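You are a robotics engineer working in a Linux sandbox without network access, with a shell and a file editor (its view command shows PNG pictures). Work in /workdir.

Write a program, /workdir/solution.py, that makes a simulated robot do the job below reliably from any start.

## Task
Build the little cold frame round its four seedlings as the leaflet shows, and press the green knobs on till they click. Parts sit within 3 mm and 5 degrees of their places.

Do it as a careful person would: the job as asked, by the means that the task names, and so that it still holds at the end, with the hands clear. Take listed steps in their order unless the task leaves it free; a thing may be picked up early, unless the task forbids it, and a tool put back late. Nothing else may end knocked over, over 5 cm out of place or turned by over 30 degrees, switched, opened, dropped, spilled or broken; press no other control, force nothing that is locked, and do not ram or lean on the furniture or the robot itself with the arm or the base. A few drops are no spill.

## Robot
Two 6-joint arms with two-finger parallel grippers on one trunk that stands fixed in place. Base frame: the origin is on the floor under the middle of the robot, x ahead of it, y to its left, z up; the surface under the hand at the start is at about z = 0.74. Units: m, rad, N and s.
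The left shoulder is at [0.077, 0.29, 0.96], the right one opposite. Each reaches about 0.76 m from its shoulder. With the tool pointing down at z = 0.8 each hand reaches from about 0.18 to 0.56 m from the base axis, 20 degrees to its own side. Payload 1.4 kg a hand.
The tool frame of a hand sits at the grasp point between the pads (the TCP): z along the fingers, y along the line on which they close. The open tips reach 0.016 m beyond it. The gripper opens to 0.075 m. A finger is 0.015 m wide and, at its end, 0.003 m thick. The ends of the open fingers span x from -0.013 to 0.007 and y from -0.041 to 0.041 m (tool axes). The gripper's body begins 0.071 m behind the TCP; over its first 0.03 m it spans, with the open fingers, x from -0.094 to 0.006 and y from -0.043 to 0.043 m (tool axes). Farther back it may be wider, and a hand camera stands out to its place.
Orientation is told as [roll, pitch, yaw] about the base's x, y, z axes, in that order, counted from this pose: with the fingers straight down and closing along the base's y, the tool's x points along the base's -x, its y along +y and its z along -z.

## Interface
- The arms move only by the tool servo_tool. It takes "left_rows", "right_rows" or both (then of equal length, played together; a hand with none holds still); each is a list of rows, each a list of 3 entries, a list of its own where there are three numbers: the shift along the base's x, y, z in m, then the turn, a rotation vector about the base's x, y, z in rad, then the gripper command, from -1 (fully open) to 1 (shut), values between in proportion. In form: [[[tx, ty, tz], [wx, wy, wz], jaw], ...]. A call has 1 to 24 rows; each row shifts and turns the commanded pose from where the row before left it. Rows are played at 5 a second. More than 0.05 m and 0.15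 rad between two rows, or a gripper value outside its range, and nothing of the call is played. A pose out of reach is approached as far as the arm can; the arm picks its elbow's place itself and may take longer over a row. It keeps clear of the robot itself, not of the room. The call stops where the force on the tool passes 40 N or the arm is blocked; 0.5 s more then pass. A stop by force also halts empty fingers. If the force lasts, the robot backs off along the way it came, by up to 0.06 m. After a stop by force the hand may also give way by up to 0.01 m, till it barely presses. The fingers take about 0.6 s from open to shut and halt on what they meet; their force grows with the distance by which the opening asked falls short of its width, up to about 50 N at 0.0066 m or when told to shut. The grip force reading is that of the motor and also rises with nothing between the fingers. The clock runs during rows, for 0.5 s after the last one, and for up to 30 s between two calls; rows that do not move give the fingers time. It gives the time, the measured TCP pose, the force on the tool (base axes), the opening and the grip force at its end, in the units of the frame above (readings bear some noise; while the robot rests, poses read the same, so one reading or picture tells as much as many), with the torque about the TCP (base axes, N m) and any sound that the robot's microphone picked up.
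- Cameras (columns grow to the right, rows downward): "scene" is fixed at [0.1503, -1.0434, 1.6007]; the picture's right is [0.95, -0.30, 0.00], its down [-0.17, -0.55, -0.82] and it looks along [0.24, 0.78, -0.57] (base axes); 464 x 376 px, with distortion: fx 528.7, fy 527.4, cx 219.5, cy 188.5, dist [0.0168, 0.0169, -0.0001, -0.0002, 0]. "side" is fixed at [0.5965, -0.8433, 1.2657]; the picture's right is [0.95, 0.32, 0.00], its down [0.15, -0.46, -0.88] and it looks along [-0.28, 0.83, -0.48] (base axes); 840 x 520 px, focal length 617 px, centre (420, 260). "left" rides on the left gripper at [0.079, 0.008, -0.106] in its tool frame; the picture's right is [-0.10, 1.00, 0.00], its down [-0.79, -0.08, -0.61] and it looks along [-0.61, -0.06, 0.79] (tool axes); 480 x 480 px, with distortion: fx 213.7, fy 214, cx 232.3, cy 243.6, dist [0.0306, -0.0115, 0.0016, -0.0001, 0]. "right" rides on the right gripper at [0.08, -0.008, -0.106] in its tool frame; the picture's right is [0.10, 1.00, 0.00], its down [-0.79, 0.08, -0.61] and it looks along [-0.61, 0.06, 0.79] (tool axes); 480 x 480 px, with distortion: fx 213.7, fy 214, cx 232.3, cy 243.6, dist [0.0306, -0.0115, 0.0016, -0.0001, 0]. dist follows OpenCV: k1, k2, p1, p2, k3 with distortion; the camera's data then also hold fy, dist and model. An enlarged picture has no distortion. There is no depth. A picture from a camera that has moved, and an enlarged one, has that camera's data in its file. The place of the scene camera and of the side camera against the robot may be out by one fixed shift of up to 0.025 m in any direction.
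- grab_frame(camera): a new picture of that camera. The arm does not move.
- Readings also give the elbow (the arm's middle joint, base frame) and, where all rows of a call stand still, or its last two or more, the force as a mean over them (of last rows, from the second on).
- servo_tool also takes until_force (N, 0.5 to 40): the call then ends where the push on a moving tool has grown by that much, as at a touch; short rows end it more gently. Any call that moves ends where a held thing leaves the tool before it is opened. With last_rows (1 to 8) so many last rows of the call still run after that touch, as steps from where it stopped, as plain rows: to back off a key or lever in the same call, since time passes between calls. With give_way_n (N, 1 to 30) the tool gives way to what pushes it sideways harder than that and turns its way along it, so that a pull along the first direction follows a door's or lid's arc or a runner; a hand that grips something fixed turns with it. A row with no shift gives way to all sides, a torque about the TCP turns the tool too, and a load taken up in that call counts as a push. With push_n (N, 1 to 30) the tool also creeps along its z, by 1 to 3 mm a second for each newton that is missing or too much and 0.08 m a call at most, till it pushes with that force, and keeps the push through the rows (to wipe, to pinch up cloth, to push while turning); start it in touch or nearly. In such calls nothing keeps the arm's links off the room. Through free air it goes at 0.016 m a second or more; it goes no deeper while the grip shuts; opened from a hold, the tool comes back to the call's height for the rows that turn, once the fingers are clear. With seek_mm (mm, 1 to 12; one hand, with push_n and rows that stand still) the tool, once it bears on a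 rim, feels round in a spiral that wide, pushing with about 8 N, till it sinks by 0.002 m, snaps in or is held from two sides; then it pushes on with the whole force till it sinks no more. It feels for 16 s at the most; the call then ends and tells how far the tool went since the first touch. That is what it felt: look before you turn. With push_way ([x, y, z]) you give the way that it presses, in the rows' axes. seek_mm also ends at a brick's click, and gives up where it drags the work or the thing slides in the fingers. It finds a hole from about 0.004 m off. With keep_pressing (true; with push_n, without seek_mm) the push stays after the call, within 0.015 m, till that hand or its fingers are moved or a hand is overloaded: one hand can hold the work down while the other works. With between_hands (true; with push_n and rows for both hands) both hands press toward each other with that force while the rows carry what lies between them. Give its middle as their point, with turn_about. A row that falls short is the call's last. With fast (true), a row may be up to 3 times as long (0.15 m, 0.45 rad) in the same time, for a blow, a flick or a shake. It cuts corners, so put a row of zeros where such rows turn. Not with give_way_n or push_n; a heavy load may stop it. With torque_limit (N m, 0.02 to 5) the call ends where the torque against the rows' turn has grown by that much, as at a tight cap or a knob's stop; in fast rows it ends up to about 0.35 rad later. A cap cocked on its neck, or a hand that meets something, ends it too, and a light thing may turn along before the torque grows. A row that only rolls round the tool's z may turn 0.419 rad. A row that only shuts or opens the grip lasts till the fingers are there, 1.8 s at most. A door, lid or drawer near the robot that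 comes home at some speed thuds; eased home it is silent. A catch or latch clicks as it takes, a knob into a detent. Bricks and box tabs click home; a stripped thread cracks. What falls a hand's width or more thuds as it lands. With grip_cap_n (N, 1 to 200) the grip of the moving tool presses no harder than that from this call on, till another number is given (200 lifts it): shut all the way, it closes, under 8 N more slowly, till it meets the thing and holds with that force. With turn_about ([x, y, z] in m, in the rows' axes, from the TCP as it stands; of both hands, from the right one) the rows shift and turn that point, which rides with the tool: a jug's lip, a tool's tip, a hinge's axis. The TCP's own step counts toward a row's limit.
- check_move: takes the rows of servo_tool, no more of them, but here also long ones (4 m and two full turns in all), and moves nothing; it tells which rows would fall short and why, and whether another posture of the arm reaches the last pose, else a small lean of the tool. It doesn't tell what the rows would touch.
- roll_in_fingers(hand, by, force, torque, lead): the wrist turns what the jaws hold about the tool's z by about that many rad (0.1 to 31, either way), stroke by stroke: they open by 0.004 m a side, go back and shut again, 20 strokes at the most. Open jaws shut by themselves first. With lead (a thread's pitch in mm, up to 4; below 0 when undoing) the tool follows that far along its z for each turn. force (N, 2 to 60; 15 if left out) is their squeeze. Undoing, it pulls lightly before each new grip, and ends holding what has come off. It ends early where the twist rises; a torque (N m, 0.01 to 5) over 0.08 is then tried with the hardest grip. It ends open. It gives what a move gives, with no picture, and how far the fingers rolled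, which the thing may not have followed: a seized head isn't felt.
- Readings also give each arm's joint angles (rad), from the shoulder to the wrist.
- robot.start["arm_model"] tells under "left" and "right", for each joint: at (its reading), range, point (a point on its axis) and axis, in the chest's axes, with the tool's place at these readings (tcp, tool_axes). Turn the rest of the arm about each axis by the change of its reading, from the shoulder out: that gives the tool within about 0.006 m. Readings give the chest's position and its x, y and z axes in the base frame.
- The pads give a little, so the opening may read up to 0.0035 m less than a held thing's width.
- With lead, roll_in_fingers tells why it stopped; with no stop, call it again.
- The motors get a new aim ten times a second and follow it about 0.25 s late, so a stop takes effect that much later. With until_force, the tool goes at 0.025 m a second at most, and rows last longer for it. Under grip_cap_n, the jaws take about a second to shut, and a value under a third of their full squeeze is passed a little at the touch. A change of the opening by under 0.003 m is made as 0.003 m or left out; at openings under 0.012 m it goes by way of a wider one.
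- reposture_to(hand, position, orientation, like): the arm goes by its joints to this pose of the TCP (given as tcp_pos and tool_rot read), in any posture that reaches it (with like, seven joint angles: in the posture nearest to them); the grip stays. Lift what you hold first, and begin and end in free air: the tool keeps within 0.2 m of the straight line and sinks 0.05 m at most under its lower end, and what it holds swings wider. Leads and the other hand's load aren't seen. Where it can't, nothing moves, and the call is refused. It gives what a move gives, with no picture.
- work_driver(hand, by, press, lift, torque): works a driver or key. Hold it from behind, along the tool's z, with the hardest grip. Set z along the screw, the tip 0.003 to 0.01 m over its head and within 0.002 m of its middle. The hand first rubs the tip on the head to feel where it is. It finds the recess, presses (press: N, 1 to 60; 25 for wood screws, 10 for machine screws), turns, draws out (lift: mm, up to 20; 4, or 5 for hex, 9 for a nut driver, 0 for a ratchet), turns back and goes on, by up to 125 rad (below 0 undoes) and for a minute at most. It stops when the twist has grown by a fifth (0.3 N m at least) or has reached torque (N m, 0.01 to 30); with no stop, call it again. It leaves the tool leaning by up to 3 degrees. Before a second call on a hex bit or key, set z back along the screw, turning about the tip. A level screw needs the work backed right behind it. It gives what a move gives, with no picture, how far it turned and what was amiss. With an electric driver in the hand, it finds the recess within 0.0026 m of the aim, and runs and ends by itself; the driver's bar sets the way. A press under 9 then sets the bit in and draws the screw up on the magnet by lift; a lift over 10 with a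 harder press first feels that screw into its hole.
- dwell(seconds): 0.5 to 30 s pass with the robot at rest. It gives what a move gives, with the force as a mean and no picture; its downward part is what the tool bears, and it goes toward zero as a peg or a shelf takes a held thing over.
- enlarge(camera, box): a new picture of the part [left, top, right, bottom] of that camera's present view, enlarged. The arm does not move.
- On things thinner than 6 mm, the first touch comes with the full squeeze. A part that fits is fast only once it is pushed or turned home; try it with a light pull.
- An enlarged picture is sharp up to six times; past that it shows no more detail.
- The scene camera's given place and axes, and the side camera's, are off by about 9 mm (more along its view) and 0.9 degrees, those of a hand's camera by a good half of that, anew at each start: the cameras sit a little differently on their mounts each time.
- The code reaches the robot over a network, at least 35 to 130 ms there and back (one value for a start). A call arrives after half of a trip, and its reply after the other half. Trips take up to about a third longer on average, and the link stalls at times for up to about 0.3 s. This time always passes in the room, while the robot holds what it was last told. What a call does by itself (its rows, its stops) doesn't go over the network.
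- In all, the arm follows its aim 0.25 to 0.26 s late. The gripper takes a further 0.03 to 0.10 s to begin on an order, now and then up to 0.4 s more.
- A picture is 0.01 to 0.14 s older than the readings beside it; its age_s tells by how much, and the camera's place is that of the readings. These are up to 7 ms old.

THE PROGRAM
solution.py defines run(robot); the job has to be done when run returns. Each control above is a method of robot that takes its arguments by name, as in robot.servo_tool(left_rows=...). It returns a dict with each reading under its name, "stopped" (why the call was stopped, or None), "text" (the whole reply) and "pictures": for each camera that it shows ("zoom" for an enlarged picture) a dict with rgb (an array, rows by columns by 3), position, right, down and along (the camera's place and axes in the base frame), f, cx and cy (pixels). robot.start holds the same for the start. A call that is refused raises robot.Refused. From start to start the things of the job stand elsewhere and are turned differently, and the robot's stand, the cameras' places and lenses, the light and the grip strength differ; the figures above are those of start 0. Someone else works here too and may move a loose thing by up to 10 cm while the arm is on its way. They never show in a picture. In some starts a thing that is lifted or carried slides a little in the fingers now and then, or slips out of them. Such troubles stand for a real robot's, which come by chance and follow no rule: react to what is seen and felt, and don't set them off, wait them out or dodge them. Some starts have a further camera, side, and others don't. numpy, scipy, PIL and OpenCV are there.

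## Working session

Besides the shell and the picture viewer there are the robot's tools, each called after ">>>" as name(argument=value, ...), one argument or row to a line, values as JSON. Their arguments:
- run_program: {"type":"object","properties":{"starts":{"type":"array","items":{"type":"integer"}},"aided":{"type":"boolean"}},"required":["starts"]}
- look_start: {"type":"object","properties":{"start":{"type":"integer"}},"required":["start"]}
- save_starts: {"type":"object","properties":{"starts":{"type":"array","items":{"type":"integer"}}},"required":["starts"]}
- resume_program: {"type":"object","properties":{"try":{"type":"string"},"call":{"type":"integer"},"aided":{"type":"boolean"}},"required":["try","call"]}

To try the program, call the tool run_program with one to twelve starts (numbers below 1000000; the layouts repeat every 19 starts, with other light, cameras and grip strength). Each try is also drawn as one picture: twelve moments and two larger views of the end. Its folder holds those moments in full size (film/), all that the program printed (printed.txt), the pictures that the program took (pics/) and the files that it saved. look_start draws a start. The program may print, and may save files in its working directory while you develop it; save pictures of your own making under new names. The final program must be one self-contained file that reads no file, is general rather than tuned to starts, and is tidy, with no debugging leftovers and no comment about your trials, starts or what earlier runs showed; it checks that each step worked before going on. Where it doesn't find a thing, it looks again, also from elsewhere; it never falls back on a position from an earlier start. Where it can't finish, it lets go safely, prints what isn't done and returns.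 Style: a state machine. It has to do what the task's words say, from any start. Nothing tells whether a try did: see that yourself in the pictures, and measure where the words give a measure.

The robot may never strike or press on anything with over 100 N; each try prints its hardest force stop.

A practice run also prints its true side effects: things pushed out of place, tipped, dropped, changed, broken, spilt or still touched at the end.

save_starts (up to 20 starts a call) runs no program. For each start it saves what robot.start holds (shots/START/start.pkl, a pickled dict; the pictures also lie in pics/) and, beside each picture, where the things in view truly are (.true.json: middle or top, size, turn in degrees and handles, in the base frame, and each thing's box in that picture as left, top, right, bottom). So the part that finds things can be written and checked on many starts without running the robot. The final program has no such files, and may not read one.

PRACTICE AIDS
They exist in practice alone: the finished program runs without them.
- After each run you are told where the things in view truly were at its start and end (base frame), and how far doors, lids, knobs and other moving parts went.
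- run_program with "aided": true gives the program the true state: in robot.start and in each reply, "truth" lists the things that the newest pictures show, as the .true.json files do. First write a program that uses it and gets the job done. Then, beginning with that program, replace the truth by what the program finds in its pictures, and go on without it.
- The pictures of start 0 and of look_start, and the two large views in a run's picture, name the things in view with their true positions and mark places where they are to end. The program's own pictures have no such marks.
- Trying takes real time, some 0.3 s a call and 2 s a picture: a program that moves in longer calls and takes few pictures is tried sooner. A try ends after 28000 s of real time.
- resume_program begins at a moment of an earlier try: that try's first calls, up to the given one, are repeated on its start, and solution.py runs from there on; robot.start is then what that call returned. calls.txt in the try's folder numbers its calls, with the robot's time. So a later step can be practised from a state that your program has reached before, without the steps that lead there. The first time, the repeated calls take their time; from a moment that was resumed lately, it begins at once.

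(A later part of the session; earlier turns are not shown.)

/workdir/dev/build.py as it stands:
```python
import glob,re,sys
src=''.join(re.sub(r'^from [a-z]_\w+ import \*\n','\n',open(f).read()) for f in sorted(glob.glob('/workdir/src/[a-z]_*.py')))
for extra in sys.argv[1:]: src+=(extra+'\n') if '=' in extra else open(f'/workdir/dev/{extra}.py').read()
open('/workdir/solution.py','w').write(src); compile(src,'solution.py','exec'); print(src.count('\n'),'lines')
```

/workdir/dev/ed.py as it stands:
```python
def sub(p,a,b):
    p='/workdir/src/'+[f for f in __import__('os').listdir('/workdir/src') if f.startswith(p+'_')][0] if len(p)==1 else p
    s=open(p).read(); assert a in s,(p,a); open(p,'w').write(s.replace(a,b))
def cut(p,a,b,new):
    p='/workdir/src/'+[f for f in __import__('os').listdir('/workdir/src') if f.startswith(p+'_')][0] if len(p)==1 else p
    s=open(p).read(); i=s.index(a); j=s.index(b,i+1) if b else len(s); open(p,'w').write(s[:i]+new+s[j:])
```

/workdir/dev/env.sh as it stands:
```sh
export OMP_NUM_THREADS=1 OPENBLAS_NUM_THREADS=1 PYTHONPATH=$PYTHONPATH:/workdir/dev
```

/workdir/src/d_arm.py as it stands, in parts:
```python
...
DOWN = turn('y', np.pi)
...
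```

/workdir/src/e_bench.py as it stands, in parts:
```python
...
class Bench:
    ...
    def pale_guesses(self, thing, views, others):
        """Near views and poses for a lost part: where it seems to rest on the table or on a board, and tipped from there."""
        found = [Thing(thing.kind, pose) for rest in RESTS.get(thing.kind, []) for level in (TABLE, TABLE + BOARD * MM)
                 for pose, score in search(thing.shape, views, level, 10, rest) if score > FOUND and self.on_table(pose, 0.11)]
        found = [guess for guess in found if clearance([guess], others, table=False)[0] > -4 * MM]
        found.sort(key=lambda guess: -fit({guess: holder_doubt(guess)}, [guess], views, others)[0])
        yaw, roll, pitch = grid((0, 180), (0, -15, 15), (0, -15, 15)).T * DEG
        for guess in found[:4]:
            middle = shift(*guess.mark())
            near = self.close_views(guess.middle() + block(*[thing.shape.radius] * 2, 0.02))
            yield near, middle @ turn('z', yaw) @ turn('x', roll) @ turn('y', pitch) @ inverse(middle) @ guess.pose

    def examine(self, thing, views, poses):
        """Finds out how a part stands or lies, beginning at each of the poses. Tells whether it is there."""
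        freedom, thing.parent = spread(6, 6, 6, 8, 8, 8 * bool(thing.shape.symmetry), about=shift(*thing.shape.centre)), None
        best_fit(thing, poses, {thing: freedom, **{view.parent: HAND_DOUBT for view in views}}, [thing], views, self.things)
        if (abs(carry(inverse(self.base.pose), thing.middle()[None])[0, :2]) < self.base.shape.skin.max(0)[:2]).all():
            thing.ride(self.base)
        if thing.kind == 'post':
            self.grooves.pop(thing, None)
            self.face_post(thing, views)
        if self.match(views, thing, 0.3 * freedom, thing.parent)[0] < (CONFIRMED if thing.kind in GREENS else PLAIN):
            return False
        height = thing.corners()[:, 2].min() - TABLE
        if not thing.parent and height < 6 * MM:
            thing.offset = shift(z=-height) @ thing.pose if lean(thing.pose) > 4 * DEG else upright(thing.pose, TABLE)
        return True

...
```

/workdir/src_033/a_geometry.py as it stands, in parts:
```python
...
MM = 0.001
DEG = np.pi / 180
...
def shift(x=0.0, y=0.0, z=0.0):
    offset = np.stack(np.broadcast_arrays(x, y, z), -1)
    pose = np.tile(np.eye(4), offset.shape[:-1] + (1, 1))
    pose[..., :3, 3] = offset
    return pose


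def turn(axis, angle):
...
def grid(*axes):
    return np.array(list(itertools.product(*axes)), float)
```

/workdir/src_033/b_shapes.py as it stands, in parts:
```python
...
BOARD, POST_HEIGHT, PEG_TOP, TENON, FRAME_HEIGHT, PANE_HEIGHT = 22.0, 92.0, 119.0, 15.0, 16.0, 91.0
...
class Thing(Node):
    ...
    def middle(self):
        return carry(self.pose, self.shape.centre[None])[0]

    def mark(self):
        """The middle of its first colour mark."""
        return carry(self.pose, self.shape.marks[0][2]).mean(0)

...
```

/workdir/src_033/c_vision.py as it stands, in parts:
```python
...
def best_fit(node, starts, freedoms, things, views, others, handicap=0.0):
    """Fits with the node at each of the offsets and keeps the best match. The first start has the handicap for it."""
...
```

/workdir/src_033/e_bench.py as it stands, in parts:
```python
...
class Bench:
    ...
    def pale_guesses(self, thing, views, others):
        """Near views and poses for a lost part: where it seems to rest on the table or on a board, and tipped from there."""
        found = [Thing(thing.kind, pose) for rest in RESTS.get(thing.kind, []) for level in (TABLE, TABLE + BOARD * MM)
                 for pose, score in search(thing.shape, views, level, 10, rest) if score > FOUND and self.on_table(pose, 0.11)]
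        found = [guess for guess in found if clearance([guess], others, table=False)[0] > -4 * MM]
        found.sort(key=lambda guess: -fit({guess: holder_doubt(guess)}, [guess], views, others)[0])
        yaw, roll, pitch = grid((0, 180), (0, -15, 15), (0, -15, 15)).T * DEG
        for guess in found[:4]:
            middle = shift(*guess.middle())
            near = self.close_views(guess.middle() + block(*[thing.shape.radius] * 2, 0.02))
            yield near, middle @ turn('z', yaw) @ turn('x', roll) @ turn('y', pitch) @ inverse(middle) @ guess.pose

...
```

View /workdir/view/a.png

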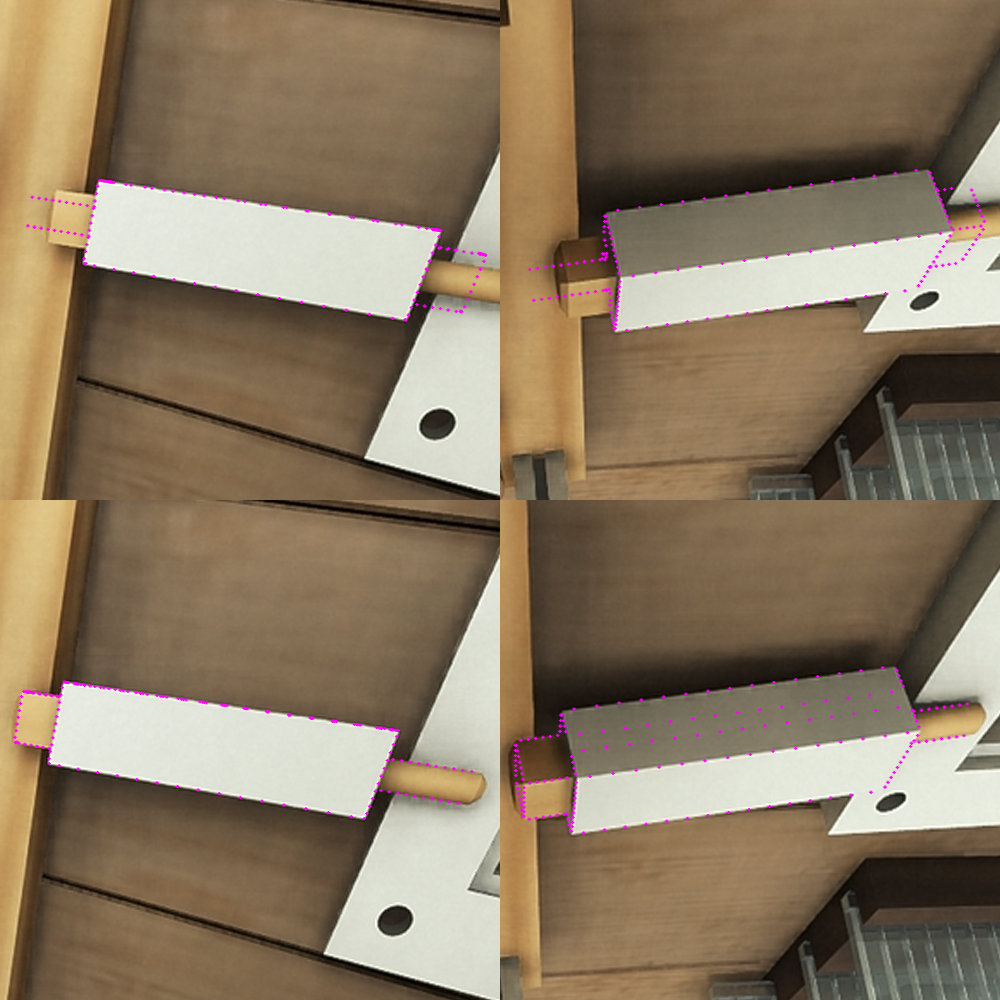

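```bash
cd /workdir/dev; . ./env.sh; python - <<'E'
from ed import *
sub('e','''            self.grooves.pop(thing, None)
''','''            ends = thing.offset @ [np.eye(4), shift(z=POST_HEIGHT * MM) @ DOWN @ turn('z', 90 * DEG)]
            best_fit(thing, ends, {thing: 0.3 * freedom}, [thing], views, self.things)
            self.grooves.pop(thing, None)
''')
sub('e',"        yaw, roll, pitch = grid((0, 180), (0, -15, 15), (0, -15, 15)).T * DEG\n","        roll, pitch = grid((0, -12, 12, -25, 25), (0, -12, 12, -25, 25)).T * DEG\n")
sub('e',"middle @ turn('z', yaw) @ turn('x', roll)","middle @ turn('x', roll)")
sub('e',"shift(*guess.mark())","shift(*guess.middle())")
E
cat ../src/c_vision.py
```

```text
from b_shapes import *

# ----------------------------------------------------------------------------
# Vision: a colour search finds things, an edge fit measures them.
# ----------------------------------------------------------------------------

WORK_AREA = (0.18, 0.84), (-0.6, 0.68)
CELL = 4 * MM
GREENS = ('pot', 'knob')


def camera_pose(picture):
    pose = shift(*picture['position'])
    pose[:3, :3] = Rotation.from_matrix(np.transpose([picture[k] for k in ('right', 'down', 'along')])).as_matrix()
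    return pose


def project(picture, pose, points):
    """Pixels and depths of points in the world, for a camera at the pose."""
    seen = carry(inverse(pose), points)
    depth = np.maximum(seen[..., 2], 0.005)
    return seen[..., :2] / depth[..., None] * picture['f'] + (picture['cx'], picture['cy']), depth


def lookup(image, pixels):
    flat = pixels.reshape(len(pixels), -1, 2).astype(np.float32)
    values = cv2.remap(image, flat, None, cv2.INTER_LINEAR, borderMode=cv2.BORDER_REPLICATE)
    return values.reshape(pixels.shape[:-1] + image.shape[2:])


def ramp(values, low, high):
    return np.clip((values - low) / (high - low), 0, 1)


class View(Node):
    """A picture, its camera's pose, and the part of it that the robot's solids (screens) leave clear."""

    def __init__(self, picture, mount, hand=None, screens=(), table_colour=None):
        super().__init__(mount, hand)
        self.picture, self.table_colour = picture, table_colour
        self.rgb = picture['rgb'].astype(np.float32)
        self.maps = None
        self.clear = np.zeros(self.rgb.shape[:2], np.float32)
        self.clear[3:-3, 3:-3] = 1
        for corners in screens:
            self.blank(self.clear, corners)
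        self.clear = cv2.erode(self.clear, np.ones((5, 5), np.uint8))

    def project(self, points):
        return project(self.picture, self.pose, points)

    def blank(self, image, corners):
        pixels, depth = self.project(corners)
        if depth.max() > 0.02:
            cv2.fillConvexPoly(image, cv2.convexHull(pixels.astype(np.int32)), 0)

    def colours(self):
        """Warmth, greenness and brightness."""
        red, green, blue = np.moveaxis(np.log(cv2.GaussianBlur(self.rgb, (0, 0), 0.9) + 6), 2, 0)
        return np.dstack([red - blue, green - (red + blue) / 2, (red + green + blue) / 3])

    def measure_table(self):
        pixels = self.project(grid(np.arange(0.25, 0.7, 0.01), np.arange(-0.45, 0.5, 0.01), [TABLE]))[0]
        colours = lookup(self.colours(), pixels)[lookup(self.clear, pixels) > 0.5]
        wood = colours[colours[:, 0] > np.percentile(colours[:, 0], 70) - 0.15]
        self.table_colour = np.median(wood, 0)

    def colour_map(self, name):
        if self.maps is None:
            warm, green, light = np.moveaxis(self.colours() - self.table_colour.astype(np.float32), 2, 0)
            cold, plant = ramp(warm, -0.1, -0.3), ramp(green, 0.13, 0.25)
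            self.maps = {'pale': cold * (1 - plant) * ramp(light, -0.8, -0.4), 'dark': ramp(light, -0.25, -0.6),
                         'pine': ramp(green, 0.02, 0.055) * ramp(warm, -0.3, -0.12) * ramp(light, -0.4, -0.1) * (1 - plant),
                         'knob': plant * ramp(warm, -0.2, -0.4), 'leaf': plant * ramp(warm, -0.4, -0.2)}
        return self.maps[name]


def search(shape, views, level=TABLE, count=4, rest=STANDING):
    """Poses of rest at which the shape's colour marks match the views, the best first, with their scores."""
    marks = [(name, weight, carry(rest, points).round(3)) for name, weight, points in shape.marks]
    pad = int(max(norm(points[:, :2]).max() for _, _, points in marks) / CELL) + 2
    xs, ys = [np.arange(low - pad * CELL, high + pad * CELL, CELL) for low, high in WORK_AREA]
    plane = np.dstack([*np.meshgrid(xs, ys, indexing='ij'), np.zeros((len(xs), len(ys)))])
    layers = {}
    for name, z in {(name, z) for name, _, points in marks for z in points[:, 2]}:
        total, weight = 0.0, 1e-3
        for view in views:
            pixels, depth = view.project(plane + (0, 0, level + z))
            trust = lookup(view.clear, pixels) * (0.4 / np.maximum(depth, 0.2)).astype(np.float32)
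            total, weight = total + trust * lookup(view.colour_map(name), pixels), weight + trust
        layers[name, z] = total / weight
    yaws = np.arange(0, (shape.symmetry or DEG) if rest is STANDING else 2 * np.pi, 6 * DEG)
    scores = np.zeros((len(yaws), len(xs) - 2 * pad, len(ys) - 2 * pad), np.float32)
    for score, yaw in zip(scores, yaws):
        for name, weight, points in marks:
            for (i, j), z in zip(np.round(carry(turn('z', yaw), points)[:, :2] / CELL).astype(int) + pad, points[:, 2]):
                score += layers[name, z][i:i + score.shape[0], j:j + score.shape[1]] * (weight / len(points))
    scores /= sum(weight for _, weight, _ in marks if weight > 0)
    found, apart = [], int(min(shape.radius, 0.04) / CELL) + 1
    for _ in range(count):
        k, i, j = np.unravel_index(scores.argmax(), scores.shape)
        found.append((shift(xs[i + pad], ys[j + pad], level) @ turn('z', yaws[k]) @ rest, float(scores[k, i, j])))
        scores[:, max(i - apart, 0):i + apart, max(j - apart, 0):j + apart] = -1
    return found


class Spots:
    """Small patches of a kind's first colour in several views, without those that known things explain."""

    SIZE, LEAST = block(0.018, 0.018, 0.014), 0.3

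    def __init__(self, kind, views, known=()):
        self.views, self.maps = views, []
        for view in views:
            image = view.colour_map(SHAPES[kind].marks[0][0])
            sharp, soft = [cv2.GaussianBlur(image, (0, 0), size * view.picture['f']) for size in (0.018, 0.06)]
            self.maps.append((sharp - soft).clip(0, None) * view.clear)
        for thing in known:
            if thing.kind in (*GREENS, 'leaflet'):
                self.erase(thing.mark() + self.SIZE if thing.kind in GREENS else thing.corners())

    def erase(self, corners):
        for view, image in zip(self.views, self.maps):
            view.blank(image, corners)

    def votes(self, points):
        return sum(lookup(image, view.project(points)[0]) for view, image in zip(self.views, self.maps))

    def take_best(self, ranges=(*WORK_AREA, (TABLE + 0.01, TABLE + 0.18))):
        """The place on which the views agree best, and their votes for it. Its patches don't count again."""
        places = np.stack(np.meshgrid(*[np.arange(low, high, 5 * MM) for low, high in ranges]), -1)
        votes = self.votes(places)
        best = places.reshape(-1, 3)[votes.argmax()]
        self.erase(best + self.SIZE)
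        return best, votes.max()


def spread(x=0.0, y=0.0, z=0.0, roll=0.0, pitch=0.0, yaw=0.0, about=None):
    """How far a pose may be off (mm and degrees), along and about the axes of a frame in the thing."""
    sizes = np.array([x * MM, y * MM, z * MM, roll * DEG, pitch * DEG, yaw * DEG])
    axes, pivot = (np.eye(3), np.zeros(3)) if about is None else (about[:3, :3], about[:3, 3])
    columns = np.block([[axes, np.cross(pivot, axes.T).T], [np.zeros((3, 3)), axes]])
    return (columns * sizes)[:, sizes > 0]


def edges_toward(thing, eye):
    """The thing's edge samples that it doesn't hide from the eye itself."""
    eye = carry(inverse(thing.pose), eye[None])[0]
    edges = thing.shape.edges_from(eye)
    return edges[~thing.shape.opaque.hides(edges[:, :3], eye, -0.25 * MM)]


def visible_edges(thing, view, others):
    """The thing's edge samples that nothing hides in the view."""
    eye = view.pose[:3, 3]
    edges = edges_toward(thing, eye)
    places = carry(thing.pose, edges[:, :3])
    shown = lookup(view.clear, view.project(places)[0]) > 0.5
    rays = unit(places - eye)
    for other in others:
        centre = other.middle() - eye
        near = shown & (norm(np.cross(rays, centre)) < other.shape.radius + 0.002)
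        if other is not thing and near.any():
            shown[near] = ~other.hides(places[near] - 0.002 * rays[near], eye)
    return edges[shown]


class Probe:
    """The edges that a view shows across a thing's edge samples, and how a change of pose moves the samples."""

    def __init__(self, thing, view, edges):
        local = inverse(view.pose) @ thing.pose
        points, along = carry(local, edges[:, :3]), edges[:, 3:6] @ local[:3, :3].T
        depth, focal = np.maximum(points[:, 2:], 0.005), view.picture['f']
        flat = points[:, :2] / depth
        self.tangent = unit(along[:, :2] - flat * along[:, 2:])
        self.normal = self.tangent[:, ::-1] * (1, -1)
        self.pixels = flat * focal + (view.picture['cx'], view.picture['cy'])
        self.pull = np.hstack([self.normal, -(self.normal * flat).sum(1, keepdims=True)]) * focal / depth
        self.thing, self.view, self.points, self.tints = thing, view, points, edges[:, 6:]

    def jacobian(self, node):
        local = inverse(node.pose) @ self.view.pose
        pull = self.pull @ local[:3, :3].T * (self.thing.rides_on(node) - self.view.rides_on(node))
        return np.hstack([pull, np.cross(carry(local, self.points), pull)])

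    def scan(self, half):
        """Offsets (pixels) of the edges within half a width, and their strengths from 0 to 1."""
        offsets = np.arange(-half - 1, half + 1.01, 0.5)
        across = self.pixels[:, None] + offsets[:, None] * self.normal[:, None]
        profile = sum(lookup(self.view.rgb, across + k * self.tangent[:, None]) for k in (-1.5, -0.5, 0.5, 1.5)) / 4
        slope = profile[:, 2:] - profile[:, :-2]
        size = norm(slope) * (np.einsum('nkc,nc->nk', slope, self.tints) >= 0)
        size = cv2.GaussianBlur(size, (5, 1), 1.0)
        before, middle, after = size[:, :-2], size[:, 1:-1], size[:, 2:]
        peak = (middle > before) & (middle >= after)
        exact = offsets[2:-2] + peak * 0.25 * (before - after) / np.minimum(before - 2 * middle + after, -1e-6)
        contrast = middle / (profile[:, 2:-2].mean(2) + 40)
        return exact, peak * ramp(contrast, 0.015, 0.1)


def attract(jacobian, trust, offsets, strengths, start, steps, widths):
    """Draws each of the trial steps toward the nearest edges. Gives the best one, and how well each sample lies on an edge."""
    rows, middle = np.arange(len(jacobian)), (offsets.shape[1] - 1) / 2
    pairs = (jacobian[:, :, None] * jacobian[:, None]).reshape(len(rows), -1)
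    for width in widths:
        bell = np.exp(-0.5 * (np.arange(-int(6 * width), int(6 * width) + 1) / (2 * width)) ** 2)[None]
        pull, aim = [cv2.filter2D(table, -1, bell, borderType=cv2.BORDER_CONSTANT)
                     for table in (strengths.astype(float), strengths * offsets)]
        for _ in range(3):
            bins = np.round(2 * steps @ jacobian.T + middle).astype(int).clip(0, offsets.shape[1] - 1)
            support = pull[rows, bins].clip(1e-6, None)
            weights = support / (support + 0.3) * trust / (0.35 * width) ** 2
            normal = (weights @ pairs).reshape(len(steps), len(start), -1) + np.eye(len(start))
            slope = (weights * aim[rows, bins] / support) @ jacobian - start
            steps = np.linalg.solve(normal, slope[..., None])[..., 0]
    best = (support.clip(0, 1) @ trust - 0.08 * norm(steps + start) ** 2).argmax()
    return steps[best], support[best].clip(0, 1)


def fit(freedoms, things, views, others=()):
    """Moves nodes within their freedoms till the things' edges match the views. Gives each thing's matching share."""
    owners = np.repeat(range(len(freedoms)), [freedom.shape[1] for freedom in freedoms.values()])
    amounts, random = np.zeros(len(owners)), np.random.default_rng(0)
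    for boldness, count in ((1.0, 100), (0.2, 20), (0.0, 1)):
        seen = [(thing, view, visible_edges(thing, view, others)) for thing in things for view in views]
        probes = [Probe(*sighting) for sighting in seen if len(sighting[2]) >= 8]
        if not probes:
            return np.zeros(len(things))
        jacobian = np.block([[probe.jacobian(node) @ freedom for node, freedom in freedoms.items()] for probe in probes])
        sizes = np.array([len(probe.pixels) for probe in probes])
        doubt = min(boldness * np.percentile(norm(jacobian), 80), 25.0)
        offsets, strengths = [np.vstack(part) for part in zip(*[probe.scan(int(2.5 * doubt) + 4) for probe in probes])]
        trust, step = np.repeat(20 / np.maximum(sizes, 60), sizes), 0 * amounts
        widths = np.geomspace(max(doubt / 4, 1.0), 1.0 if boldness else 0.7, 3)
        for owner in range(len(freedoms) if boldness else 1):
            steps = np.where(owners == owner, random.normal(0, 1.1 * boldness, (count, len(owners))), step)
            steps[0] = step
            step, support = attract(jacobian, trust, offsets, strengths, amounts, steps, widths)
        for owner, (node, freedom) in enumerate(freedoms.items()):
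            node.offset = node.offset @ twist(freedom @ step[owners == owner])
        amounts += step
    sampled = np.repeat([things.index(probe.thing) for probe in probes], sizes)
    return np.bincount(sampled, support, len(things)) / np.bincount(sampled, None, len(things)).clip(40, None)


def best_fit(node, starts, freedoms, things, views, others, handicap=0.0):
    """Fits with the node at each of the offsets and keeps the best match. The first start has the handicap for it."""
    known, trials = {other: other.offset for other in [node, *freedoms]}, []
    for start in starts:
        for other, offset in {**known, node: start}.items():
            other.offset = offset
        shares = fit(freedoms, things, views, others)
        trials.append((shares[0] + shares[1:].max(initial=0) - handicap * bool(trials), shares, [other.offset for other in known]))
    _, shares, offsets = max(trials, key=lambda trial: trial[0])
    for other, offset in zip(known, offsets):
        other.offset = offset
    return shares


def groove_signs(post, view, others):
    """For each side of the post: above 0 where the view shows a dark groove, below 0 where it shows none."""
    signs, eye = np.zeros(4), view.pose[:3, 3]
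    for side, (spots, axis) in itertools.product(range(4), ((grid([11], [0], range(15, 90, 10)), 0),
                                                             (grid((8, 9, 10), [0], [POST_HEIGHT]), 2))):
        pose = post.pose @ turn('z', side * 90 * DEG)
        points = carry(pose, np.vstack([spots + (0, y, 0) for y in (0, -7, 7)]) * MM)
        rays, pixels = unit(eye - points), view.project(points)[0]
        shown = (rays @ pose[:3, axis] > 0.3) & (lookup(view.clear, pixels) > 0.5)
        for other in others:
            shown &= ~other.hides(points + 0.003 * rays, eye)
        shown = shown.reshape(3, -1).all(0)
        middle, *flanks = np.log(lookup(view.rgb, pixels).sum(1) + 10).reshape(3, -1)
        if shown.sum() > 1:
            signs[side] += np.clip(np.median((np.min(flanks, 0) - middle)[shown]) / 0.3 - 1, -1, 1)
    return signs
```

```bash
cd /workdir/dev; . ./env.sh; python build.py suffix; rm -rf /workdir/runs/0{0,1,2}*/fits /workdir/runs/0{0,1,2}*/pics; df -h /workdir | tail -1
```

```text
2413 lines
/dev/vda        252G   21G   61G  25% /
```

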